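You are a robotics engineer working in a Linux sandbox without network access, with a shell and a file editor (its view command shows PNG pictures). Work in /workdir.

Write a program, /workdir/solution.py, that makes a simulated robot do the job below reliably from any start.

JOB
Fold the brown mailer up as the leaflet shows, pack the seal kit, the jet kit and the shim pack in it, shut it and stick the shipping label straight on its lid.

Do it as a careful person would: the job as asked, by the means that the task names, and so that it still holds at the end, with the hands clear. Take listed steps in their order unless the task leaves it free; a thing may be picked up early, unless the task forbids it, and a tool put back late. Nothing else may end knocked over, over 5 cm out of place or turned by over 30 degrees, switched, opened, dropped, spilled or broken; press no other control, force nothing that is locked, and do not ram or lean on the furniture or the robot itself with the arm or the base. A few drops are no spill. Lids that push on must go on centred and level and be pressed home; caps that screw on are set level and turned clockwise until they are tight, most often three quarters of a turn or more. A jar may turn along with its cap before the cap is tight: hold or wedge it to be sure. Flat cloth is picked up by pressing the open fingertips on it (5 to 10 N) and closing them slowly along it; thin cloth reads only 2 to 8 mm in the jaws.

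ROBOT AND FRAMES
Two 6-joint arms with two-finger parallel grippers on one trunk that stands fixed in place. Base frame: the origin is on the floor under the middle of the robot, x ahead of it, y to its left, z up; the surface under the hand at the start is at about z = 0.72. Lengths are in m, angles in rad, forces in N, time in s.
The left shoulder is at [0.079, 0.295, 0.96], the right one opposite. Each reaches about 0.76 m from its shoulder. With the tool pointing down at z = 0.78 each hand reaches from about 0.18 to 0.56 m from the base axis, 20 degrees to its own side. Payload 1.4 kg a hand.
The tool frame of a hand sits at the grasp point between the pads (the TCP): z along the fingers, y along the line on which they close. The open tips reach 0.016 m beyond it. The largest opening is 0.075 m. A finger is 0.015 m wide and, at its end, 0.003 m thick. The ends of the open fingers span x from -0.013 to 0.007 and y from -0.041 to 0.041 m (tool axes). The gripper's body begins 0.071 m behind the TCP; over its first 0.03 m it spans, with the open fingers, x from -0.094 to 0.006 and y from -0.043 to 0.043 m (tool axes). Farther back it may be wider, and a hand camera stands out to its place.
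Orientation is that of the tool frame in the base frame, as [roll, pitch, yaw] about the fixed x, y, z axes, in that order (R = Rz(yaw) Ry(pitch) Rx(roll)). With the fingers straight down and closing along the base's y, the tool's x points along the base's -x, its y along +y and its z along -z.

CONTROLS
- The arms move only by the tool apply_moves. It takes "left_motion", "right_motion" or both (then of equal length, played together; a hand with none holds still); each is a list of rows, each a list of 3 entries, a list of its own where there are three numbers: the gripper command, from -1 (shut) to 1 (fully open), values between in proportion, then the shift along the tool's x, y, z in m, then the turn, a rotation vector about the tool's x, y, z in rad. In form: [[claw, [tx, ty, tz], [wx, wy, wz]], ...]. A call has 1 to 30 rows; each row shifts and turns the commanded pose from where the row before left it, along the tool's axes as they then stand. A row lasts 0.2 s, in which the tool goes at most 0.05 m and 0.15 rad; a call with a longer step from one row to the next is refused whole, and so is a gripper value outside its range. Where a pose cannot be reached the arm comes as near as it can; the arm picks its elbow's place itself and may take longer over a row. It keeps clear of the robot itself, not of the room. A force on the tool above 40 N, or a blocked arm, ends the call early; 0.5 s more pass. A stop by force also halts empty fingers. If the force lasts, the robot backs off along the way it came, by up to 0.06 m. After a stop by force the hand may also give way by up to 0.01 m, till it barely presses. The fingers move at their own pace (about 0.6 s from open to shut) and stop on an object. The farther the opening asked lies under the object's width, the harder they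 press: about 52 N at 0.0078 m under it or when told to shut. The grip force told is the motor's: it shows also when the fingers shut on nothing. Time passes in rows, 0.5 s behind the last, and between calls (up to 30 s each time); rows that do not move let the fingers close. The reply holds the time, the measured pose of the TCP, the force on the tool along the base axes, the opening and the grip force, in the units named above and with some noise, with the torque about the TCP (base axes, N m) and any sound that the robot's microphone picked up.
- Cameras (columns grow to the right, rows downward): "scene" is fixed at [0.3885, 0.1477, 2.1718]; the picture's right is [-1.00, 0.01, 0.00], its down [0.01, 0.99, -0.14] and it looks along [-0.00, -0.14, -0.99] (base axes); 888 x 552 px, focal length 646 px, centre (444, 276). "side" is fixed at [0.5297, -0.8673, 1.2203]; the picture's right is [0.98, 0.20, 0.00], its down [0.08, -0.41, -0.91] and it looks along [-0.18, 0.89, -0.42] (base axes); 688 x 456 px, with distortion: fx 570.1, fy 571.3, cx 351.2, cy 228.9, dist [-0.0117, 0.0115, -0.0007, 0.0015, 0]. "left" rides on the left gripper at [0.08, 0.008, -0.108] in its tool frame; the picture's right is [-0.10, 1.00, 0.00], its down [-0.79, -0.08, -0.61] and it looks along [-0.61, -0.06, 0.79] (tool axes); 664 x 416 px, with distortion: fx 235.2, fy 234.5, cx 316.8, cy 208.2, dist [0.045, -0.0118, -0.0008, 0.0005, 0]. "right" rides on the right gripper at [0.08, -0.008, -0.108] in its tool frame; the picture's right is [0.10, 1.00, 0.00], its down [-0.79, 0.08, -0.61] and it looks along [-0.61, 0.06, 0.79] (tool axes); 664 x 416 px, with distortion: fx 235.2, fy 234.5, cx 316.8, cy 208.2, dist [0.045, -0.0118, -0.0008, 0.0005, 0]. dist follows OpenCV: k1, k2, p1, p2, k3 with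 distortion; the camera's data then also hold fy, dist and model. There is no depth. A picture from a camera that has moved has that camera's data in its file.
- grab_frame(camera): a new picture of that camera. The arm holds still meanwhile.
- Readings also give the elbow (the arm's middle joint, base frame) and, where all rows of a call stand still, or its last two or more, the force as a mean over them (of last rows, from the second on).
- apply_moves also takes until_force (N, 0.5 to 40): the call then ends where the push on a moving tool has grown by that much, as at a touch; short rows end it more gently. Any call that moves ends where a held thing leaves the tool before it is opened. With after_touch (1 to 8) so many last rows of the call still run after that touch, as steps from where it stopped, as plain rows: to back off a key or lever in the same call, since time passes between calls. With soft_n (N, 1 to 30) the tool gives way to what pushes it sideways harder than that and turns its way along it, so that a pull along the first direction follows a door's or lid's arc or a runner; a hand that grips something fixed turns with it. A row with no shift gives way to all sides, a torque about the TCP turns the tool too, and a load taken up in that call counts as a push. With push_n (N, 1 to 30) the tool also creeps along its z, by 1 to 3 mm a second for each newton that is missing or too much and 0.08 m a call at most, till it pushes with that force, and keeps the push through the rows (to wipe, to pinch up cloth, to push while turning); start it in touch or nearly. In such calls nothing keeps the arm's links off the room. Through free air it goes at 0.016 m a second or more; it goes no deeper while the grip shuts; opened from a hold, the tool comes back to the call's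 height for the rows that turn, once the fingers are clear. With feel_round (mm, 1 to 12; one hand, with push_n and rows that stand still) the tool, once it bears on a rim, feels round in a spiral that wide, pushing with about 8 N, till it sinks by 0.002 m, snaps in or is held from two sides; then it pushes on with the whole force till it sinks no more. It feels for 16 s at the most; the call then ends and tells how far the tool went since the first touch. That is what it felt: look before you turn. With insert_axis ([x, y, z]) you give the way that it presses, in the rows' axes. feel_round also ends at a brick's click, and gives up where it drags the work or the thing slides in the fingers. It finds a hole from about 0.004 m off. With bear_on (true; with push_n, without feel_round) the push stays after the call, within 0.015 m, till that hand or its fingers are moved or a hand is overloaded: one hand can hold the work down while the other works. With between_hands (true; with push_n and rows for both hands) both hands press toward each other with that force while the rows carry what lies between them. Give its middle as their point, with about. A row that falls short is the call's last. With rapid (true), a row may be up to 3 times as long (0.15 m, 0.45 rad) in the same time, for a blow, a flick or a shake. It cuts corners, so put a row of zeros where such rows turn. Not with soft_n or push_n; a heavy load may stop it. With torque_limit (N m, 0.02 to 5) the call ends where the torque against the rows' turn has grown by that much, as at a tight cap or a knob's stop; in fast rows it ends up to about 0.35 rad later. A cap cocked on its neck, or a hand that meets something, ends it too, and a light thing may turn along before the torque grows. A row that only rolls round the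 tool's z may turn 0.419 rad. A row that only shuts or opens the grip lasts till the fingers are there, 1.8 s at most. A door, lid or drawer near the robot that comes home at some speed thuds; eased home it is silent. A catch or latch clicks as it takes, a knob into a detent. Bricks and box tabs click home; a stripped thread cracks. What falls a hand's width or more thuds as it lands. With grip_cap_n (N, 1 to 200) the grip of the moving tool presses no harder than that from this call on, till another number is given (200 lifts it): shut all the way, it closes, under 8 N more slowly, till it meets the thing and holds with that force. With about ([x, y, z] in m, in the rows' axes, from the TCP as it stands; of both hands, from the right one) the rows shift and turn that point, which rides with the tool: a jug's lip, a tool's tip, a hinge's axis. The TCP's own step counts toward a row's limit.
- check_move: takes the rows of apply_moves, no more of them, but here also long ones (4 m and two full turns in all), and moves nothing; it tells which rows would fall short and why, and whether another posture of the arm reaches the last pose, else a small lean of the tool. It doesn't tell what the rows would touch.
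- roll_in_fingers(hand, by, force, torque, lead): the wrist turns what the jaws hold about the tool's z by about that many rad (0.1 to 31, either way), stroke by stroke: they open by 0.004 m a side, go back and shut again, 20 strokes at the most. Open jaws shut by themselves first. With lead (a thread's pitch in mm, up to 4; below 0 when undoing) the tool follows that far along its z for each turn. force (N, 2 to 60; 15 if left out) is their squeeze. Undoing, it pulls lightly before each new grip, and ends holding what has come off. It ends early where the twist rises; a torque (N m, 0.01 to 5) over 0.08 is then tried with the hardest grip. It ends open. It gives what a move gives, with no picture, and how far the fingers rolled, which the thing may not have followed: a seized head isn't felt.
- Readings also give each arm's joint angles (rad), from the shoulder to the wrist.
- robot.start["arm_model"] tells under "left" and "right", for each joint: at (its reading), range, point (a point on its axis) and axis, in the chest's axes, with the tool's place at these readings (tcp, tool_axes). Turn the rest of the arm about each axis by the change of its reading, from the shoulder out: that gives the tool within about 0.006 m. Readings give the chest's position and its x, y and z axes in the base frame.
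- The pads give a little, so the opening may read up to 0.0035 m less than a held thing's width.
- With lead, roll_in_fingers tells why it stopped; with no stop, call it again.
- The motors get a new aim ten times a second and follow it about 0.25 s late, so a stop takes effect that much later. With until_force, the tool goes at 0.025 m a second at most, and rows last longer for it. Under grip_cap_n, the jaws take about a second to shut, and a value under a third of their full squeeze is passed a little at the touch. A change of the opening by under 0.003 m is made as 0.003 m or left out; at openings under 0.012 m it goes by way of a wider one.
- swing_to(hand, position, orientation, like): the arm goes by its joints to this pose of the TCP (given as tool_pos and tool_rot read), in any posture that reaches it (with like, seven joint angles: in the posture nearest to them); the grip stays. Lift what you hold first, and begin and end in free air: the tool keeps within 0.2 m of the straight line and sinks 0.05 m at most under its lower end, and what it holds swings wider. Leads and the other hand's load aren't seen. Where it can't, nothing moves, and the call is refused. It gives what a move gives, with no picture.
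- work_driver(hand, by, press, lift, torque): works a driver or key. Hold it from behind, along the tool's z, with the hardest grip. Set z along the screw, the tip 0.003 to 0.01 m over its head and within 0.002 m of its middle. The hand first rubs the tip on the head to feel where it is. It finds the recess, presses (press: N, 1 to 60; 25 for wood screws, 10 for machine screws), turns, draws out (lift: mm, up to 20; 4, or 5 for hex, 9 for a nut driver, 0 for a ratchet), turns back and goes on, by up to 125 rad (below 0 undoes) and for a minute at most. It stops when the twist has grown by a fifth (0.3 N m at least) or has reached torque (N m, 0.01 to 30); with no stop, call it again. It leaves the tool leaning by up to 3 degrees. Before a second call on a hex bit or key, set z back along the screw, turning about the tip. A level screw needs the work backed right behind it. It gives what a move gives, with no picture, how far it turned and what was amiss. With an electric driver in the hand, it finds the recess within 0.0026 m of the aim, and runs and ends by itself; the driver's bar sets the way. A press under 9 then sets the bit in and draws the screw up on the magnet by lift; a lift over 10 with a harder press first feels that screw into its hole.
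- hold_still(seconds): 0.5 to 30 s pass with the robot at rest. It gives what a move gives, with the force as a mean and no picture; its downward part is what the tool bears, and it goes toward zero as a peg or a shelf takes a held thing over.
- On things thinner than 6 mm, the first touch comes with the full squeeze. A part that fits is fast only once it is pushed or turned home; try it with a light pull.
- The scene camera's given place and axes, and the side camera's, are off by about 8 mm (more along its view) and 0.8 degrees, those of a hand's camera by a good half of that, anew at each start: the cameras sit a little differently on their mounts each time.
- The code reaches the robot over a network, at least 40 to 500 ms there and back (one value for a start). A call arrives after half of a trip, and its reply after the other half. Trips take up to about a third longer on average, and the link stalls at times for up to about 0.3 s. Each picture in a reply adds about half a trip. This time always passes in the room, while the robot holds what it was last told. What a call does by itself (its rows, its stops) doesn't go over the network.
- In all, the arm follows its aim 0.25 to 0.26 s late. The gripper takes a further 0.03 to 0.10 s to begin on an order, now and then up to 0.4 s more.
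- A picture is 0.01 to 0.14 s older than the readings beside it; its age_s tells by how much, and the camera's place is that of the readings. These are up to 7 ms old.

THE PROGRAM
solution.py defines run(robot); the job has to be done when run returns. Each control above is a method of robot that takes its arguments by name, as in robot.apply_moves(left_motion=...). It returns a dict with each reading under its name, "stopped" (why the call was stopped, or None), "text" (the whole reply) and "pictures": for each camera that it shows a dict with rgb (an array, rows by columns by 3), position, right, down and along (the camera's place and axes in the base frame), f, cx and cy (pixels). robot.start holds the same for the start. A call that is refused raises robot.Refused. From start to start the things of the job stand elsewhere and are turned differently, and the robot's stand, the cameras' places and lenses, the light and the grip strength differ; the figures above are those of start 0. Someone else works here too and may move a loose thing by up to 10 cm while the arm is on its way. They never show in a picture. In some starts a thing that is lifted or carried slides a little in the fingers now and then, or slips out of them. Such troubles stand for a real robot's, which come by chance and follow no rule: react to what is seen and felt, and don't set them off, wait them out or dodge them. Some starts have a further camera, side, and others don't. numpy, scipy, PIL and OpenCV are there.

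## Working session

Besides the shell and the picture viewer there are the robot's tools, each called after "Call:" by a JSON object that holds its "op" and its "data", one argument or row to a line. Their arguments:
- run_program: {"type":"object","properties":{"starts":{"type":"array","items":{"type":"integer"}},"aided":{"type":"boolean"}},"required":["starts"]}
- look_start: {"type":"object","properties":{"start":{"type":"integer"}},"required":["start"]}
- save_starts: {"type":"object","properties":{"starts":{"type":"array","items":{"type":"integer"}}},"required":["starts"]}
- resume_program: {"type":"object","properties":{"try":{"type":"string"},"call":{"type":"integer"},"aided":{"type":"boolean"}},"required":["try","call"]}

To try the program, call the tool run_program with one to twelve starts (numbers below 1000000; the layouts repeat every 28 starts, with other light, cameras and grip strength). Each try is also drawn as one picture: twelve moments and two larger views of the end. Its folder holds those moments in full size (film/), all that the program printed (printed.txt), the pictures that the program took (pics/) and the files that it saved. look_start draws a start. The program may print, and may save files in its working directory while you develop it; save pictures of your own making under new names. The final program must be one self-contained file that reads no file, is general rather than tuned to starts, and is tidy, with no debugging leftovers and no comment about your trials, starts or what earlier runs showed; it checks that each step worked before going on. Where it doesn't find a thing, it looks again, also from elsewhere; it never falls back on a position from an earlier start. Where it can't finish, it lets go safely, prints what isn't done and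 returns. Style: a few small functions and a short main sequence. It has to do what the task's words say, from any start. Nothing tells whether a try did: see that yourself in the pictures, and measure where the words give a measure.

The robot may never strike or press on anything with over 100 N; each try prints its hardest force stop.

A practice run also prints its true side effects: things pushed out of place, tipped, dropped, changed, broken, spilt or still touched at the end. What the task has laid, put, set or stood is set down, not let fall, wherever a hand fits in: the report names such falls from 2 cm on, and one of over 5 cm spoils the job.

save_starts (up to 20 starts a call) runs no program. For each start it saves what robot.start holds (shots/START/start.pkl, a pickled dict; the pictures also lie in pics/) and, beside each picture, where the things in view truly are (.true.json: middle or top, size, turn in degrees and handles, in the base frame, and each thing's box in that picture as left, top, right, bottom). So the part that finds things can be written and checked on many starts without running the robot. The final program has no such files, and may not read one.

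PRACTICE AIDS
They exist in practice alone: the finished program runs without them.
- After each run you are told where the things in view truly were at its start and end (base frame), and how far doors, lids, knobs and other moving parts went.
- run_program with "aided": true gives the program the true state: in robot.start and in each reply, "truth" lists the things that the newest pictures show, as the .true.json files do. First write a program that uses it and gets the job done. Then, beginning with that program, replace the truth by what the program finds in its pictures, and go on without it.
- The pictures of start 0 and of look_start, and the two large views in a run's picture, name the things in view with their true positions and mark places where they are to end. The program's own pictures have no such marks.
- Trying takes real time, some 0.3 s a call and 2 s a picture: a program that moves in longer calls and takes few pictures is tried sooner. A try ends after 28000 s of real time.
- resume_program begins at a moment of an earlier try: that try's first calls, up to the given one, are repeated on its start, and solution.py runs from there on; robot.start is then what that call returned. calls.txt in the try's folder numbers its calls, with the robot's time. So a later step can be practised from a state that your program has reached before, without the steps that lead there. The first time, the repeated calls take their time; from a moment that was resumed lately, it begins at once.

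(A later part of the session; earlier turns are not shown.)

```bash
cd /workdir; cat $(ls -d runs/*_start112 | tail -1)/log.txt | cut -c1-220
```

```text
395 841s look:729 R 220,8,172 e0,2,2 F1,1,1 w50 L -219,-7,171 e1,-1,1 F-0,-2,-0 w50 M9,13,1/-0 lw=91 rw=93 lwt=93 rwt=94 low=90 row=90 lfe=90 liw=86 riw=86 lbe=90 rbe=90
   LOOK#0 pic3 418,3/-91.6 moved -1,1/-0.0 err -14,10/0.4 LID 20>24 TK 53>47 cpu 1.0
   ck 395
T lw91.3 rw92.8 lwt93.3 rwt93.7 low89.6 row89.6 lfe89.6 liw86.1 riw85.7 lbe89.6? rbe89.6
==== 15 shut the lid call 395 sim 841 real 2509
399 846s act/touch_tuck:1538 R 7,2,208 e-1,1,1 F-4,5,2 w50 M9,14,1/-0 TK=48 LID=25 F=90 B=91
400 848s shut_lid/act:1565 R 8,-35,162 e-0,1,0 F2,-1,1 w50 M9,14,1/-0 TK=60 LID=48 rfe=90
401 852s shut_lid/act:1567 L -12,45,91 e-0,-1,1 F0,1,6 w0 M9,14,1/-0 TK=56
402 854s shut_lid/act:1571 R 10,-37,154 e2,-6,-6 F-0,-1,1 w47 L -12,47,86 e-0,2,-3 F0,5,6 w0 M9,14,1/-0 LID=54
403 855s shut_lid/act:1571 R 10,-36,147 e2,-8,-6 F1,-5,6 w47 L -12,47,86 e-0,2,-3 F2,3,6 w0 M9,14,1/-0 TK=74
404 856s shut_lid/act:1571 R 12,-34,136 e4,-8,-7 F-3,-4,3 w42 L -13,48,86 e-1,3,-3 F1,4,5 w0 M10,17,1/1 TK=86 LID=58
405 857s shut_lid/act:1571 R 15,-37,118 e7,-8,-11 F0,-4,5 w36 L -14,49,85 e-2,4,-4 F1,4,6 w0 M12,23,1/4 TK=78 LID=67
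406 858s shut_lid/act:1571 R 15,-42,105 e7,-9,-12 F0,-2,2 w36 L -15,47,82 e-3,4,-4 F1,3,4 w0 M12,25,1/4 TK=68 LID=74
407 860s shut_lid/act:1571 R 17,-44,92 e9,-7,-11 F0,-3,1 w36 L -15,46,79 e-3,5,-5 F2,5,6 w0 M12,25,1/4 TK=62 LID=81
408 861s shut_lid/act:1571 R 15,-43,83 e7,-4,-6 F1,-3,4 w36 L -15,45,77 e-3,5,-4 F1,4,5 w0 M12,25,1/4 LID=85
409 862s shut_lid/act:1573 R 19,-54,78 e11,-12,-16 F1,-0,-2 w42 L -15,46,78 e-3,6,-3 F-0,1,4 w0 M12,25,1/4 TK=46
410 863s shut_lid/act:1573 R 17,-65,78 e9,-13,-12 F-1,0,0 w55 L -15,46,78 e-3,7,-2 F1,0,5 w0 M12,25,1/4
411 864s shut_lid/act:1573 R 17,-65,73 e9,-9,6 F1,-1,13 w55 L -14,47,76 e-2,8,2 F-1,-2,5 w0 M12,25,1/4 TK=31 LID=88 F=91
412 871s shut_lid/act:1575 R 18,-66,71 e10,-10,4 F2,-4,19 w55 L -13,40,149 e-1,2,-5 F-0,-1,-1 w0 M12,25,1/4 TK=28
413 873s shut_lid/act:1576 R 10,-55,114 e2,1,-3 F1,-0,-3 w55 M9,30,1/4 TK=40 LID=68
414 876s shut_lid/look:729 R 220,8,169 e0,2,-1 F-0,-2,-0 w50 L -218,-5,168 e2,1,-2 F-0,2,-0 w49 M9,30,1/4
   LOOK#1 pic6 434,2/-87.7 moved 16,-1/3.9 err -14,9/0.3 LID 90>58(68?) TK 90>37(40?) cpu 1.2
   ck 414
==== FAILED 15 GiveUp('the lid does not stay shut')
418 880s back_off:703 R 257,-26,224 e-1,-0,-3 F1,2,-0 w75 M9,13,1/-0 LID=55
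419 881s back_off:705 R 257,-26,224 e-1,0,-4 F0,-1,-1 w75 M9,13,1/-0
420 884s back_off:703 L -260,-5,225 e1,0,-2 F2,-3,-1 w74 M9,13,1/-0
421 885s back_off:705 L -260,-5,225 e1,0,-2 F1,-1,0 w74 M9,13,1/-0
TRUTH lw=91 rw=93 lwt=93 rwt=94 low=90 row=90 lfe=90 liw=86 riw=86 lbe=90 rbe=90 TK=40 LID=55 F=91 B=91 rfe=90
```

```bash
cd /workdir; wc -l src/*.py; cat tmp/opt.py; cat src/h_finish.py
```

```text
  176 src/a_geo.py
  136 src/b_arm.py
  181 src/c_see.py
   96 src/d_find.py
  200 src/e_bot.py
  201 src/f_prepare.py
  399 src/g_fold.py
  331 src/h_finish.py
 1720 total
def caseA(bot):
    bot.state.update({'x': .395, 'y': -.003, 'yaw': -90}); bot.latched = {1}
    stages = [(90, 85, 95), (0, 0, 20), (15, 5, 30), (35, 20, 45), (50, 40, 60), (70, 55, 80)]
    bot.look(*[[side_folds(s, *folds) for folds in stages] for s in HAND], angles('back wall', 30, 95))
def caseB(bot):
    bot.state.update({'x': .419, 'y': .002, 'yaw': -91.6, 'lid': 20, 'tuck': 53})
    bot.look(angles('lid', 0, 50), angles('tuck', 30, 70))
    log('T', *[fresh(bot, k) for k, t in bot.robot.T.items() if 'now' in t])
    _u = Bot.until
    Bot.until = lambda b, d, a, c, w, tries=3: _u(b, d, a, c, w, 1)
OPT.update(resume=True, cases={
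    841.1: dict(ck='111_start104/ck_s11_673.8.pkl', call=343, then=caseA, first=9, last=10),
    838.0: dict(ck='111_start112/ck_s16_877.0.pkl', call=392, then=caseB, first=15, last=15),
    946.9: dict(first=16, last=16),
    337.8: dict(first=6, last=7)})
# ---------------------------------------------------------------- packing, shutting, labelling

SLOTS = {'seal kit': .054, 'jet kit': -.055, 'shim pack': 0}
GATE = (-.25, -.02, .12)                    # the way to and from the box leads round its left wing


def kit_grip(bot, kit):
    """How the left hand is to stand at this kit, in the kit's frame."""
    pose = bot.things[kit]
    ray = pose[:2] - shoulder(-1)
    bearing = np.degrees(np.arctan2(ray[1], ray[0])) - pose[2]
    direction = bearing - 10 + wrap(10 - bearing, 180)
    for tilt in 0, 8, 16, 24:
        for way in direction, direction + 180:
            R = heading(way, 32, tilt * np.sign(wrap(bearing - way)))
            if bot.can(-1, [at((0, 0, .12), R), at(rz(bearing) @ (.012, 0, .015), R)], pose):
                return R
    raise GiveUp(f'the {kit} is out of reach')


def fetch_kit(bot, kit):
    """Pick the kit up; gives the hand's waypoint at it."""
    gap = KITS[kit][1] + .022
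    bot.stand_back([1], *bot.pose[:2])
    bot.move(-1, bot.rise(-1, .12) + [at(GATE, across(1, 0, 32), gap)])
    R = kit_grip(bot, kit)
    bot.move(-1, [at((0, 0, .115), R, gap), at((0, 0, .115), R, gap, rows=2)], bot.things[kit])
    on_board = cv2.pointPolygonTest(place(BOARD[0], bot.things['board'])[:, :2].astype(np.float32), bot.things[kit][:2], False) > 0
    seen = confirmed(bot, kit, find_kit(bot.view(-1), kit, bot.things[kit], .03, PLANK * on_board))
    bot.things[kit] = np.array([*seen[:2], bot.things[kit][2] + wrap(seen[2] - bot.things[kit][2], 180)])
    down = at((0, 0, PLANK * on_board + .004), R, gap, pace=.01)
    bot.move(-1, [down.shifted(.03 * Z, pace=.02), down.shifted(.03 * Z, rows=2), down, replace(down, rows=3),
                  replace(down, gap=0, rows=6)], bot.things[kit], cap=15)
    if abs(bot.width(-1) - KITS[kit][1]) > .008:
        raise Upset(f'missed the {kit}')
    return down


def stow_kit(bot, kit, down):
    u, gap = SLOTS[kit], KITS[kit][1] + .007
    R, z = across(1, -12 * np.sign(u), 32), .012 if u else .016
    bot.move(-1, [down.shifted(.03 * Z, gap=0, pace=.015), down.shifted(.1 * Z, gap=0, pace=.035)], bot.things[kit])
    bot.move(-1, [at(GATE, R, 0), at((u, -.003, .105), R, 0), at((u, -.003, .105), R, 0, rows=2)])
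    bot.move(-1, [at((u, -.003, .035), R, 0, pace=.02), at((u, -.003, z), R, 0, pace=.008), at((u, -.003, z), R, 0, rows=2),
                  at((u, -.003, z), R, gap, rows=4)])
    bot.move(-1, [at((u, -.003, .04), R, gap, pace=.015), at((u, -.003, .11), R, gap), at((-.17, -.003, .12), R, gap)], cap=200)


def packed(bot, kit):
    """Whether the kit, as last seen, lies in the box."""
    u, v, _ = rz(-bot.state['yaw']) @ (bot.things[kit] - bot.pose)
    return abs(u) < .085 and abs(v) < .045


def pack(bot):
    survey(bot, *KITS)
    for kit in KITS:
        def act():
            try:
                stow_kit(bot, kit, fetch_kit(bot, kit))
            except Upset:
                if abs(bot.width(-1) - KITS[kit][1]) < .008 and not bot.arms[-1].gap:
                    bot.move(-1, [bot.here(-1, (0, 0, .02 - bot.here(-1).tip[2]), pace=.01)])
                bot.back_off()
            survey(bot, *KITS)

        bot.until(lambda: packed(bot, kit), act, [], f'the {kit} does not go in', 4)


def tuck_grip(bot, s, gap=0, r=.044, u=.012, turned=0, **options):
    return pinch('tuck', {**bot.state, 'back wall': 90, 'tuck': bot.state['tuck'] + turned}, s * u, .2515 + r,
                 -V * cos(40) - s * U * sin(40), V * sin(40) - s * U * cos(40), gap, **options)


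def take_tuck(bot, s):
    """Hold the upright lid by its tuck flap, and press the box down by it."""
    opened = tuck_grip(bot, s, .045)
    bot.move(s, bot.rise(s, .16) + [at((s * .16, 0, .26), opened.R, .045), tuck_grip(bot, s, .045, .085, .045), replace(opened, rows=4),
                                    replace(opened, rows=2), tuck_grip(bot, s, rows=4), tuck_grip(bot, s, force=-8 * Z)], cap=200)
    if not .001 < bot.width(s) < .007:
        raise Upset('missed the tuck flap')


def leave_tuck(bot, s):
    bot.move(s, [tuck_grip(bot, s, rows=2), tuck_grip(bot, s, .045, rows=3), tuck_grip(bot, s, .045, .085, .055),
                 at((s * .2, 0, .24), along(s, 50), .05)])


def fold_wing(bot, s):
    """Sweep the wing forward with one finger, then squeeze it against the lid so that it stays folded."""
    name = HAND[s] + ' wing'

    def finger(u, v, gap=.052, z=.142, **options):
        return at((s * u, v, z), along(s, 57), gap, -V, **options)

    def arc(a):
        return finger(.0915 + .046 * cos(a) + .003 * sin(a), .0615 - .046 * sin(a) + .005 * cos(a),
                      force=-3 * (V * cos(a) + s * U * sin(a)), pace=.012)

    def squeeze(gap, u=.06, **options):
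        return finger(u, np.interp(gap, [.03, .045, OPEN], [.064, .069, .074]) - gap, gap, **options)

    def act():
        take_tuck(bot, -s)
        bot.move(s, [finger(.18, 0, z=.19), finger(.18, .078, z=.175), finger(.14, .078)])
        bot.move(s, [arc(a) for a in (0, 20, 40, 60, 75, 90)])
        bot.move(s, [squeeze(.045, .064, force=2 * (V - s * U), pace=.01), squeeze(.045, .064, force=2 * (V - s * U))])
        bot.move(s, [squeeze(gap) for gap in np.linspace(.04, .02, 5)] + [squeeze(.02, rows=4)])
        if bot.width(s) > .04:
            raise Upset('the wing is wedged between the fingers')
        bot.move(s, [squeeze(.02, rows=40)])     # the crease takes its set slowly
        bot.move(s, [squeeze(gap) for gap in (.037, .047, .06, OPEN, OPEN)] + [squeeze(OPEN, .08, z=.195, pace=.015), squeeze(OPEN, .17, z=.195)])
        bot.state[name] = 87
        leave_tuck(bot, -s)

    bot.until(lambda: bot.state[name] > 77, act, [angles(name, 0, 110), angles('lid', -20, 20)], f'the {name} does not fold')


def on_tuck(lid, tuck, r, force=0, lean=45, gap=0, height=0, finger=-V, **options):
    """A right finger pushes on the tuck flap, r from its crease."""
    tip = on_panel('tuck', {'back wall': 90, 'lid': lid, 'tuck': tuck}, .008, .2515 + r, -HALF - height)
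    return at(tip, along(1, 20, lean), gap, finger, force=-force * (V * cos(lid + tuck) + Z * sin(lid + tuck)), **options)


def lid_root(lid, force=0, height=0, **options):
    """The left fingertips push on the lid's outside, near its crease."""
    tip = on_panel('lid', {'back wall': 90, 'lid': lid}, -.012, .1556, -HALF)
    return at(tip + height * Z, along(-1, 45, -8), 0, force=-force * (Z + .5 * cos(lid) * V), **options)


def bend_tuck(bot):
    """Turn the tuck flap over and let go, so that it stays half folded."""
    upper = partial(on_tuck, finger=V)

    def act():
        take_tuck(bot, 1)
        bot.move(1, [tuck_grip(bot, 1, turned=a, force=-4 * Z) for a in np.linspace(0, 75 - bot.state['tuck'], 6)])
        bot.state['tuck'] = 53
        bot.move(1, [upper(2, 82, .044, 3.1, 72, .016, rows=2), upper(5, 96, .044, 4.8, 58, .03)])
        bot.move(1, [upper(0, 70, .044, 1.7, 55, .03, pace=.012), upper(0, 50, .05, 0, 45, .03), upper(0, 50, .1, 0, 45, .03)])

    bot.until(lambda: bot.state['tuck'] > 34, act, [angles('tuck', 0, 70), angles('lid', -10, 20)], 'the tuck flap does not fold')


def touch_tuck(bot, r, gap=0):
    """Set a fingertip on the half folded tuck flap."""
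    lid, tuck = bot.state['lid'], min(bot.state['tuck'], 55)
    over = on_tuck(lid, tuck, r, 0, 28, gap, .04)
    bot.move(1, bot.rise(1, over.tip[2] + .02) + [over.shifted(.02 * Z), over, replace(over, rows=2),
                                                  on_tuck(lid, tuck, r, 0, 28, gap, .002, pace=.01)])


def crease_lid(bot):
    """Push the lid half down by the root of its tuck flap and let it come back: from then on it moves easily."""
    def act():
        touch_tuck(bot, .02)
        bot.move(1, [on_tuck(a, 70, .02, 3.8, 30 + a / 3, pace=.008) for a in [*np.linspace(bot.state['lid'] + 4, 43, 4), 43]])
        bot.move(1, [on_tuck(30, 60, .02, 1.3, 38, pace=.012), on_tuck(20, 55, .02, 0, 35), on_tuck(20, 55, .02, 0, 35, height=.04)])
        bot.state.update({'lid': 20, 'tuck': 53})

    bot.until(lambda: bot.state['lid'] > 13, act, [angles('lid', 0, 50), angles('tuck', 30, 70)], 'the lid does not fold')


def shut_lid(bot):
    """The left hand holds the box down. One right finger bends the tuck flap under, and the other pushes the lid down after it."""
    def fork(lid, tuck, gap, on_flap, on_top):
        way = on_tuck(lid, tuck, .036, on_flap, min(lid + tuck, 136) / 4 + 8, gap, rows=3)
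        return replace(way, force=way.force - on_top * (V * cos(lid) + Z * sin(lid)))

    def top(lid, lean, gap, force=0, **options):
        return at(on_panel('lid', {'back wall': 90, 'lid': lid}, .008, .2235, -HALF), along(1, 20, lean), gap, V, force=-force * Z, **options)

    def act():
        rest = bot.state['lid']
        touch_tuck(bot, .036, .048)
        bot.move(1, [on_tuck(a, 64, .036, .09 * (a - rest), 20 + a / 3, .048, pace=.008) for a in np.linspace(rest, 44, 4)[1:]])
        bot.state['lid'] = 44
        bot.move(-1, [lid_root(44, rows=3).shifted((-.12, .02, .09)), lid_root(44, 0, .04), lid_root(44, 0, .04, rows=2),
                      lid_root(44, 0, .008, pace=.015), lid_root(44, 5, pace=.006)])
        for stage in [(42, 76, .048, 3, 0), (42, 90, .048, 4.5, 0), (44, 103, .042, 5, 0), (49, 110, .036, 5, 1.5),
                      (56, 111, .036, 4.5, 2.5), (63, 110, .036, 4.5, 2.5), (70, 108, .036, 4, 2.5)]:
            bot.go({1: [fork(*stage)], -1: [lid_root(max(stage[0], 47), 7, rows=3)]})
        for lid, lean, gap, force in (71, 28, .042, 3), (75, 15, .055, 4), (90, 15, .055, 6):
            bot.go({1: [top(lid, lean, gap, force, rows=3)], -1: [lid_root(lid, 5, rows=3)]})
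        bot.state.update({'lid': 90, 'tuck': 90, 'left wing': 90, 'right wing': 90})
        bot.go({1: [top(90, 15, .055, 12, rows=3), top(90, 15, .055, 12, rows=25)], -1: [lid_root(90, rows=2), lid_root(90, 0, .08)]})
        bot.move(1, [top(90, 15, .055, rows=3), top(90, 15, .055).shifted(.05 * Z, pace=.01)])

    choices = [[{'lid': lid, 'tuck': 55} for lid in range(0, 91, 5)] + [{'lid': lid, 'tuck': 95} for lid in range(70, 91, 5)]]
    bot.until(lambda: bot.state['lid'] > 84 and bot.state['tuck'] > 75, act, choices, 'the lid does not stay shut', 4)


LABEL_SPOT = np.array([.02, 0, 90])         # the label's pose on the lid, as the leaflet shows it


def peel_label(bot):
    """Pinch the label where it stands out from the feeder, and lift it off. Gives the fingers' pitch and yaw against it."""
    def ways(pitch, yaw):
        return [at((x, 0, FEEDER_TOP + z), rz(yaw) @ level(pitch), gap, **options) for x, z, gap, options in [
            (-.065, .09, .03, {}), (-.065, .015, .03, {}), (-.033, 0, .03, {'pace': .012}), (-.033, 0, .03, {'rows': 3}),
            (-.033, 0, 0, {'rows': 4}), (-.04, .015, 0, {'pace': .005}), (-.05, .09, 0, {})]]

    ray = bot.things['label'][:2] - shoulder(1)
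    stand = (*bot.things['label'][:2], np.degrees(np.arctan2(ray[1], ray[0])))
    over = at((-.03, 0, FEEDER_TOP + .09), heading(0, np.interp(np.linalg.norm(ray), [.45, .6], [20, 40])), .03)
    bot.move(1, bot.rise(1, .17, stand) + [over, replace(over, rows=2)], stand)
    seen = confirmed(bot, 'label', find_label(bot.view(1), bot.things['label'], .03, 18))
    grips = sorted(((pitch, yaw) for pitch in (25, 32, 40, 46) for yaw in range(0, -41, -10)), key=lambda g: g[0] - g[1])
    grip = next((grip for grip in grips if bot.can(1, ways(*grip), seen)), None)
    if grip is None:
        raise GiveUp('the label is out of reach')
    bot.move(1, ways(*grip), seen, cap=200)
    return grip


def on_lid(bot):
    return np.array([*place((*LABEL_SPOT[:2], 0), bot.pose)[:2], bot.state['yaw'] + LABEL_SPOT[2]])


def fetch_label(bot):
    """Bring the label over the lid and square its free end to it. Gives the hand's waypoints, and the pose to lead them by."""
    def hold(x, z, gap=0, steeper=0, **options):
        return at((x, 0, LID_TOP + z), level(pitch + steeper) @ ry(-skew), gap, **options)

    bot.stand_back([-1], *bot.pose[:2])
    peeled, yaw = peel_label(bot)
    pitch, skew = max(peeled + 8, 36), yaw * cos(peeled)     # the label lies this askew between the jaws
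    free_end = rectangle(.008, .024, -.03, .03, LID_TOP + .025)
    pose = target = on_lid(bot)
    bot.move(1, [hold(-.033, .09)], pose)
    for _ in range(3):
        bot.move(1, [hold(-.033, .07, pace=.015), hold(-.033, .07, rows=3)], pose)
        seen = find_label(bot.view(), target, .03, 24, 'card', free_end, 2, .6)
        if seen is None:
            break
        aside = rz(-target[2])[1] @ (place(free_end.mean(0), target) - place(free_end.mean(0), seen))
        pose = np.array([*place((0, aside, 0), pose)[:2], pose[2] + target[2] - seen[2]])
        if abs(aside) < .004 and abs(target[2] - seen[2]) < 2.5:
            break
    return hold, pose


def dab(v, z=0, force=0, u=0, **options):
    return at((LABEL_SPOT[0] + u, v, LID_TOP + z), along(-1, 50, -22, 25), 0, force=-force * Z, **options)


def wipe(v, z=0, force=0, drag=0, **options):
    return at((LABEL_SPOT[0], v, LID_TOP + z), along(1, 25, 0, 45), 0, force=-force * Z - drag * V, **options)


def lay_label(bot, hold, pose):
    """The right hand lays the label on; the left presses it down and holds it while the right slides out."""
    bot.move(1, [hold(-.03, .025, pace=.008), hold(-.033, .004, pace=.006), hold(-.033, .004, rows=3)], pose)
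    bot.move(-1, [dab(.035, .06), dab(.035, .015), dab(.035, pace=.008), dab(.035, 0, 8, rows=3), dab(.035, .01, rows=2),
                  dab(.018, .01), dab(.018, rows=2), dab(.018, 0, 8, rows=3), dab(.018, .01, rows=2),
                  dab(0, .01), dab(0, rows=2), dab(0, 0, 14, rows=3)])
    bot.move(1, [hold(-.033, .006, .01, rows=3), hold(-.055, .006, .01, 4, pace=.005), hold(-.055, .006, .01, 4, rows=3)], pose)
    bot.move(1, [hold(-.07, .006, .01, 12, pace=.01), hold(-.07, .025, .01, 12), hold(-.07, .035, .01, 12).shifted(-.07 * V)], pose)
    bot.move(1, [wipe(-.04, .06).shifted(.07 * U)])
    bot.move(-1, [dab(0, rows=3), dab(0, .02, pace=.01)])


def wipe_label(bot):
    bot.move(-1, [dab(0, .05, u=-.08), dab(0, .012, u=-.08), dab(0, u=-.08, pace=.008), dab(0, 0, 15, u=-.08)])
    bot.move(1, [wipe(.02, .05), wipe(.035, .015), wipe(.035, pace=.008), wipe(.035, 0, 6), wipe(-.041, 0, 6, 5, pace=.008),
                 wipe(-.041, 0, 6, 5, rows=2), wipe(-.041, rows=2), wipe(-.041, .06)])
    bot.move(-1, [dab(0, u=-.08, rows=3), dab(0, .08, u=-.15)])


def stick_label(bot):
    seen = None
    for _ in range(4):
        wiped = True
        try:
            if seen is None:
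                lay_label(bot, *fetch_label(bot))
            wipe_label(bot)
        except Upset:
            wiped = False
            bot.back_off()
        bot.look(angles('lid', 60, 95))
        seen = find_label(bot.view(), on_lid(bot), .05, 30, 'card', LABEL + LID_TOP * Z)
        if seen is None:
            survey(bot, 'label')
        elif wiped:
            break
    if seen is None or not near(seen, on_lid(bot), .015, 6):
        raise GiveUp('the label does not lie straight on the lid')


# ---------------------------------------------------------------- the job

def both_sides(step):
    return lambda bot: [step(bot, s) for s in HAND]


STEPS = [
    ('find the things', size_up),
    ('slide the board out of the way', park_board),
    ('lay the blank square', lambda bot: bring_mailer(bot, np.clip(table_front(bot) + .15, .31, .335))),
    ('crease the inner walls', both_sides(bend_inner_wall)),
    ('fold the back ears', both_sides(fold_back_ear)),
    ('crease the back wall', crease_back_wall),
    ('fold the front wall', fold_front_wall),
    ('fold the front ears', both_sides(fold_front_ear)),
    ('square the blank again', lambda bot: bring_mailer(bot, .395, rolling_y(bot))),
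    ('roll the sides', fold_sides),
    ('stand the box ready', ready_box),
    ('pack the kits', pack),
    ('fold the wings', both_sides(fold_wing)),
    ('crease the tuck flap', bend_tuck),
    ('crease the lid', crease_lid),
    ('shut the lid', shut_lid),
    ('stick the label on', stick_label),
    ('put the board back', put_board_back)]


def work(bot, steps):
    for i, (_, step) in enumerate(steps):
        try:
            step(bot)
        except (GiveUp, Upset, bot.robot.Refused) as reason:
            bot.back_off()
            print(f'Stopped: {reason}. Not done:', '; '.join(name for name, _ in steps[i:]))
            return


def run(robot):
    bot = Bot(robot)
    work(bot, STEPS[:-1])
    work(bot, STEPS[-1:])
```

```bash
cd /workdir; cat src/a_geo.py src/e_bot.py
```

```text
"""Fold a mailer from its flat blank, pack three kits in it, shut it and label it.

Places on the mailer are given in its own frame: u to the right, v to the back (the lid's side),
z up from the table. A side s is +1 (right) or -1 (left). Angles are in degrees.
"""
import re
from contextlib import suppress
from dataclasses import dataclass, replace
from functools import partial
from itertools import product

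import cv2
import numpy as np
from scipy.spatial.transform import Rotation

TABLE = .72
TIP = .016                                  # the fingertips lie this far beyond the TCP
OPEN = .075
STIFFNESS = np.array([80, 80, 80, 10, 10, 10.])   # of the joints, N m / rad
SAG = np.radians([0, .068, .09, .26, .65, 0])     # of the links, which the motors do not read, rad / N m
WEIGHTS = np.array([14.4, 9.6, 4.6, 3.9, 6.9])    # of the links from the upper arm out, N
JOINTS = [0, 1, 3, 4, 5, 6]                 # the readings that belong to real joints
HAND = {1: 'right', -1: 'left'}
U, V, Z = np.eye(3)
DOWN = np.diag([-1., 1, -1])
WORLD = (0, 0, 0)
FREE = 35                                   # how far a hand in free air may be turned from what is asked
SQUARE = -90                                # the mailer's yaw when its front faces the robot


class GiveUp(Exception):
    """A step cannot be done."""


class Upset(Exception):
    """A move was cut short or a grip missed: back off, look and try again."""


# ---------------------------------------------------------------- geometry

def sin(a):
    return np.sin(np.radians(a))


def cos(a):
    return np.cos(np.radians(a))


def wrap(a, period=360):
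    return (a + period / 2) % period - period / 2


def turn(vector):
    return cv2.Rodrigues(np.array(vector, float))[0]


def turn_vector(R):
    return Rotation.from_matrix(R).as_rotvec()


def rx(a):
    return turn(U * np.radians(a))


def ry(a):
    return turn(V * np.radians(a))


def rz(a):
    return turn(Z * np.radians(a))


def frame(pose):
    """Origin and axes of a pose (x, y, yaw) on the table."""
    return np.array([pose[0], pose[1], TABLE]), rz(pose[2])


def place(points, pose):
    origin, axes = frame(pose)
    return origin + np.asarray(points) @ axes.T


def rectangle(u0, u1, v0, v1, z=0.):
    return np.array([(u0, v0, z), (u1, v0, z), (u1, v1, z), (u0, v1, z)])


def shoulder(s):
    return np.array([.06, -s * .3])


def across(s, out=0, front=0):
    """The jaws close along u and the hand's back points along v. It leans out to its own side and to the front."""
    return ry(s * out) @ rx(front) @ rz(90) @ DOWN


def along(s, out=0, front=0, yaw=0):
    """The jaws close along v and the hand's back points to the middle, less yaw."""
    return rx(front) @ ry(s * out) @ rz(90 + s * (90 - yaw)) @ DOWN


def heading(direction, lean, tilt=0):
    """The hand's back and its fingers' lean point in that direction; tilt leans it to the right of that."""
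    return rz(direction - 90) @ across(1, tilt, lean)


def level(pitch):
    """The fingers point along x, this far below the level, one above the other."""
    return ry(pitch - 90) @ rz(90) @ DOWN


# ---------------------------------------------------------------- the blank

def make_panels():
    """name: (parent, direction across the crease, place of the crease, outline on the flat blank)"""
    def whole(half):
        return half + [(-u, v) for u, v in half[::-1]]
    panels = {
        'base': (None, U, 0, whole([(.1035, -.0615), (.1035, .0615)])),
        'front wall': ('base', -V, .0615, whole([(.1, -.1325), (.1, -.0615)])),
        'back wall': ('base', V, .0615, whole([(.1, .0615), (.1, .1326)])),
        'lid': ('back wall', V, .1326, whole([(.0915, .1326), (.0915, .2515)])),
        'tuck': ('lid', V, .2515,
                 whole([(.0873, .2515), (.0873, .298), (.085, .307), (.079, .3135), (.069, .316)]))}
    ear = [(.1, .0645), (.158, .0645), (.158, .116), (.134, .13), (.1, .13)]
    inner = [(.2505, .0195), (.2535, .022), (.2535, .043), (.2505, .0455), (.2505, .056), (.181, .0595)]
    wing = [(.0915, .1345), (.11, .1405), (.125, .15), (.141, .167), (.154, .187), (.154, .223), (.0915, .2435)]
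    for s, side in HAND.items():
        for name, parent, crease, outline in [
                ('front ear', 'front wall', .1, [(u, -v) for u, v in ear[::-1]]),
                ('back ear', 'back wall', .1, ear),
                ('outer wall', 'base', .1035, rectangle(.1035, .1743, -.0625, .0625)[:, :2]),
                ('wall top', side + ' outer wall', .1743, rectangle(.1743, .181, -.0595, .0595)[:, :2]),
                ('inner wall', side + ' wall top', .181, [(u, -v) for u, v in inner[::-1]] + inner),
                ('wing', 'lid', .0915, wing)]:
            panels[f'{side} {name}'] = (parent, s * U, crease, [(s * u, v) for u, v in outline][::s])
    return {name: (*p[:3], np.array([(u, v, 0) for u, v in p[3]])) for name, p in panels.items()}


PANELS = make_panels()
HALF = .00135                               # half the card's thickness
LID_TOP = .0725


def panel_frames(folds):
    """Turn and shift of each panel, in the mailer's frame, with the creases at these angles."""
    rocked = rx(-folds.get('base', 0))      # the blank may have rocked back onto its lid
    frames = {'base': (rocked, Z * HALF + (V - rocked @ V) * .0615)}
    for name, (parent, out, crease, _) in list(PANELS.items())[1:]:
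        R, t = frames[parent]
        T = turn(np.radians(folds.get(name, 0)) * np.array([out[1], -out[0], 0]))
        frames[name] = R @ T, t + R @ (out - T @ out) * crease
    return frames


def on_panel(name, folds, u, v, z=0):
    R, t = panel_frames(folds)[name]
    return t + R @ [u, v, z]


def outlines(folds):
    return [t + PANELS[name][3] @ R.T for name, (R, t) in panel_frames(folds).items()]


def make_rim():
    """Points along the panels' edges: panel number, place, direction."""
    rim = []
    for i, (*_, outline) in enumerate(PANELS.values()):
        for a, b in zip(outline, np.roll(outline, -1, 0)):
            length = np.linalg.norm(b - a)
            rim += [(i, a + (b - a) * d / length, (b - a) / length) for d in np.arange(.004, length - .003, .006)]
    return [np.array(column) for column in zip(*rim)]


RIM_PANEL, RIM_POINT, RIM_WAY = make_rim()


# ---------------------------------------------------------------- the robot

POSE_SPREAD = {'x': .02, 'y': .02, 'yaw': 4}


def spread_of(name, sigmas):
    return {(name, i): sigma for i, sigma in enumerate(sigmas)}


def angles(name, low, high):
    return [{name: angle} for angle in range(low, high + 1, 5)]


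class Bot:
    """The robot, and what it knows: state holds the mailer's pose, its creases' angles and the cameras' corrections."""

    def __init__(self, robot):
        self.robot, self.reply = robot, robot.start
        self.arms = {s: Arm(robot.start, name) for s, name in HAND.items()}
        self.state = {'x': .33, 'y': 0, 'yaw': SQUARE, **dict.fromkeys(PANELS, 0)}
        self.things = {}                    # the poses of the board, the kits and the label
        self.doubted = {}                   # those of them that a hand's camera did not bear out
        self.table = self.line = self.board_home = None
        self.busy, self.last = 1, {}        # the hand that moved last, and where each was last sent
        self.clicks = 0                     # heard since the side was rolled
        self.latched = set()                # the sides whose tabs have clicked

    @property
    def pose(self):
        return pose_of(self.state)

    def note(self, reply):
        self.reply = reply
        self.clicks += reply['text'].count('click')

    def go(self, ways, poses=(), **options):
        """Move the hands through their waypoints together. These are in the mailer's frame, or in the hand's of poses."""
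        self.busy = next(iter(ways))
        self.play({s: [way.seen_from(dict(poses).get(s, self.pose)) for way in ways[s]] for s in ways}, options)

    def play(self, ways, options):
        """The same in the base frame. It goes on after a stop that only tells that card slid out from between open fingers."""
        plans = {s: self.arms[s].plan(ways[s]) for s in ways}
        n = max(map(len, plans.values()))
        plans = {s: plan + plan[-1:] * (n - len(plan)) for s, plan in plans.items()}
        self.last.update({s: ways[s][-1:] for s in ways})
        for i in range(0, n, 30):
            rows = {HAND[s] + '_motion': self.arms[s].rows(plan[i:i + 30]) for s, plan in plans.items()}
            self.note(self.robot.apply_moves(**rows, **options))
            if self.reply['stopped'] or 'short' in self.reply['text']:
                reason = self.reply['stopped'] or 'a move fell short'
                self.stay()
                slip = re.search(r'row (\d+) \((\w+) hand\): the held thing left', reason)
                if slip:
                    row, s = min(i + int(slip[1]), n - 1), 1 if slip[2] == 'right' else -1
                    if any(step[2] for step in plans[s][max(row - 4, 0):row + 1]) if s in plans else self.arms[s].gap:
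                        return self.play({**self.last, **{s: ways[s][plans[s][row][-1]:] for s in ways}}, options)
                raise Upset(reason)

    def stay(self):
        """A stop changes both arms' commands: tell them to stay just where they are, so that these are known again."""
        for arm in self.arms.values():
            position, orientation, joints = (self.reply[f'{arm.name}_{key}'] for key in ('tool_pos', 'tool_rot', 'joint angles'))
            arm.reset(self.reply)
            with suppress(self.robot.Refused):
                self.note(self.robot.swing_to(hand=arm.name, position=position, orientation=orientation, like=joints))

    def move(self, s, ways, pose=None, cap=None):
        """Move one hand; cap limits its squeeze from here on."""
        self.go({s: ways}, {} if pose is None else {s: pose}, **({'grip_cap_n': cap} if cap else {}))

    def reaches(self, s, way):
        way = way.seen_from(self.pose)
        return self.arms[s].solve(way.tip, way.R, self.arms[s].q, 1) is not None

    def can(self, s, ways, pose):
        """Whether the hand could go through these waypoints."""
        arm = self.arms[s]
        try:
            plan = arm.plan([replace(way, give=2).seen_from(pose) for way in ways])
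        except Upset:
            return False
        commands = [arm.told] + [row[1] for row in plan[::-(len(plan) // 30 + 1)][::-1]]
        rows = [[2 * arm.gap / OPEN - 1] + [part.tolist() for part in arm.step(*pair)] for pair in zip(commands, commands[1:])]
        return 'short' not in self.robot.check_move(**{HAND[s] + '_motion': rows})['text']

    def width(self, s):
        return self.reply[HAND[s] + '_grip_width']

    def felt(self, s, finger=None):
        """Where the readings put the fingertips, or the finger on that side, in the mailer's frame."""
        arm, (origin, axes) = self.arms[s], frame(self.pose)
        tip, R = arm.tip(arm.read(self.reply))
        tip, y = axes.T @ (tip - origin), axes.T @ R[:, 1]
        return tip if finger is None else tip + y * np.sign(y @ finger) * self.width(s) / 2

    def here(self, s, shift=(0, 0, 0), pose=None, **options):
        """A waypoint where the hand was last sent, without its push."""
        arm, (origin, axes) = self.arms[s], frame(self.pose if pose is None else pose)
        tip, R = arm.tip(arm.q)
        return at(axes.T @ (tip - origin) + shift, axes.T @ R, **{'gap': arm.gap, **options})

    def rise(self, s, z=.14, pose=None):
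        """Waypoints that ease the hand's push and lift it to at least this height."""
        here = self.here(s, pose=pose, rows=2, give=FREE)
        return [here] * bool(self.arms[s].force.any()) + [here.shifted(Z * max(z - here.tip[2], 0), rows=1)]

    def back_off(self):
        """Let go of everything, draw the fingers out the way they point and lift both hands."""
        for s in self.busy, -self.busy:
            here = self.here(s, rows=3, give=FREE)
            opened = replace(here, gap=min(1.5 * self.width(s) + .02, OPEN))
            with suppress(Upset):
                self.move(s, [here, opened, opened.shifted(-.07 * here.R[:, 2], pace=.015)], cap=200)
            with suppress(Upset):
                self.move(s, self.rise(s, .17))

    def view(self, s=None):
        """A new picture from that hand's camera, or from the scene camera."""
        name, arm = HAND.get(s, 'scene'), self.arms.get(s)
        picture = self.robot.grab_frame(camera=name)['pictures'][name]
        return View(picture, name, arm, arm and arm.read(self.reply)).aim(self.state)

    def travel(self, spots):
        """Take the hands to these waypoints of the base frame, keeping as high as the start or the end."""
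        ways = {s: self.rise(s, spot.tip[2], WORLD) for s, spot in spots.items()}
        for s, spot in spots.items():
            spot = replace(spot, give=FREE)
            ways[s] += [spot.shifted((ways[s][-1].tip - spot.tip) * Z), replace(spot, rows=2)]
        self.go(ways, dict.fromkeys(spots, WORLD))

    def stand_back(self, sides, x, y, z=.17):
        """Take these hands to where their cameras see that place from either side."""
        self.travel({s: at((np.clip(x, .31, .43), np.clip(y - s * .22, -.33, .33), z), rz(SQUARE) @ along(s, 35, 0, 10), .05)
                     for s in sides})

    def look(self, *choices, sides=(1, -1)):
        """Stand back and measure the mailer's pose, and the creases in choices (each a list of ways they may stand)."""
        for ahead, z, span in (0, .17, .12), (-.03, .22, .25):
            self.stand_back(sides, self.state['x'] + ahead, self.state['y'], z)
            state = track([self.view()] + [self.view(s) for s in sides], self.state, choices, span)
            if state:
                self.state = state
                return
        raise GiveUp('the mailer is not to be seen')

    def until(self, done, act, choices, what, tries=3):
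        """Act and look, till the look shows that it is done."""
        for _ in range(tries):
            if done():
                return
            try:
                act()
            except Upset:
                self.back_off()
            self.look(*choices)
            if self.state['base']:
                self.move(1, [at((.165, .02, z), across(1, 10, 10), 0, pace=pace) for z, pace in ((.12, .035), (.004, .008), (.12, .02))])
                self.look(*choices)
        if not done():
            raise GiveUp(what)


def track(views, state, choices, span):
    """The state that fits these pictures, the first of them the scene camera's; None if the mailer isn't in them."""
    def score(guess):
        return sum(likeness(view, guess) for view in views) - .1 * sum(abs(guess[name] - state[name]) for name in PANELS)

    def choose(guess):
        for choice in choices:
            guess = max(({**guess, **folds} for folds in choice), key=score)
        return guess

    def settle(guess):
        pose, _ = search(views[0], views[0].card, outlines(guess), expected, span, expected[2] + np.arange(-30, 31, 3), border=3)
        guess, _ = fit(views, {**guess, **dict(zip(POSE_SPREAD, pose))}, POSE_SPREAD, (12, 8, 5))
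        return fit(views, choose(choose(guess)), {**POSE_SPREAD, **loose, **creases}, (8, 5, 3, 3))

    expected, creases = pose_of(state), {name: 8 for choice in choices for name in choice[0]}
    loose = {key: sigma for view in views for key, sigma in spread_of(view.name, [.0007] * 3 + [.15] * 3).items()}
    guesses = [{**state, 'base': 0}, choose({**state, 'base': 0})]
    if 20 < guesses[1]['back wall'] < 60:
        guesses.append({**guesses[1], 'base': guesses[1]['back wall']})
    new, agreeing = max(map(settle, guesses), key=lambda result: score(result[0]))
    return {key: state[key] if key in loose else new[key] for key in state} if sum(agreeing) > 40 else None


def likeness(view, state):
    """How much card, less how much table, the model covers in a picture; card counts less where a panel's shade is uneven."""
    card, shade = view.aim(state).card[::2, ::2], view.shade[::2, ::2]
    card = card - np.maximum(card, 0) * np.clip((.23 - view.warmth[::2, ::2]) * 30, 0, 1.5)     # pale wood is no card
    numbers = np.zeros(card.shape, np.uint8)
    panels = sorted((place(outline, pose_of(state)) for outline in outlines(state)), key=lambda p: -np.linalg.norm(p.mean(0) - view.eye))
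    for i, panel in enumerate(panels):
        cv2.fillPoly(numbers, [np.round(view.project(panel) * 8).astype(np.int32)], i + 1, cv2.LINE_8, 4)
    covered = numbers > 0
    card, shade, numbers = card[covered], shade[covered], numbers[covered]
    weight = np.maximum(card, 0)
    means = np.bincount(numbers, weight * shade) / (np.bincount(numbers, weight) + 1e-6)
    return (card - weight * np.minimum(((shade - means[numbers]) / .5) ** 2, 1)).sum()
```

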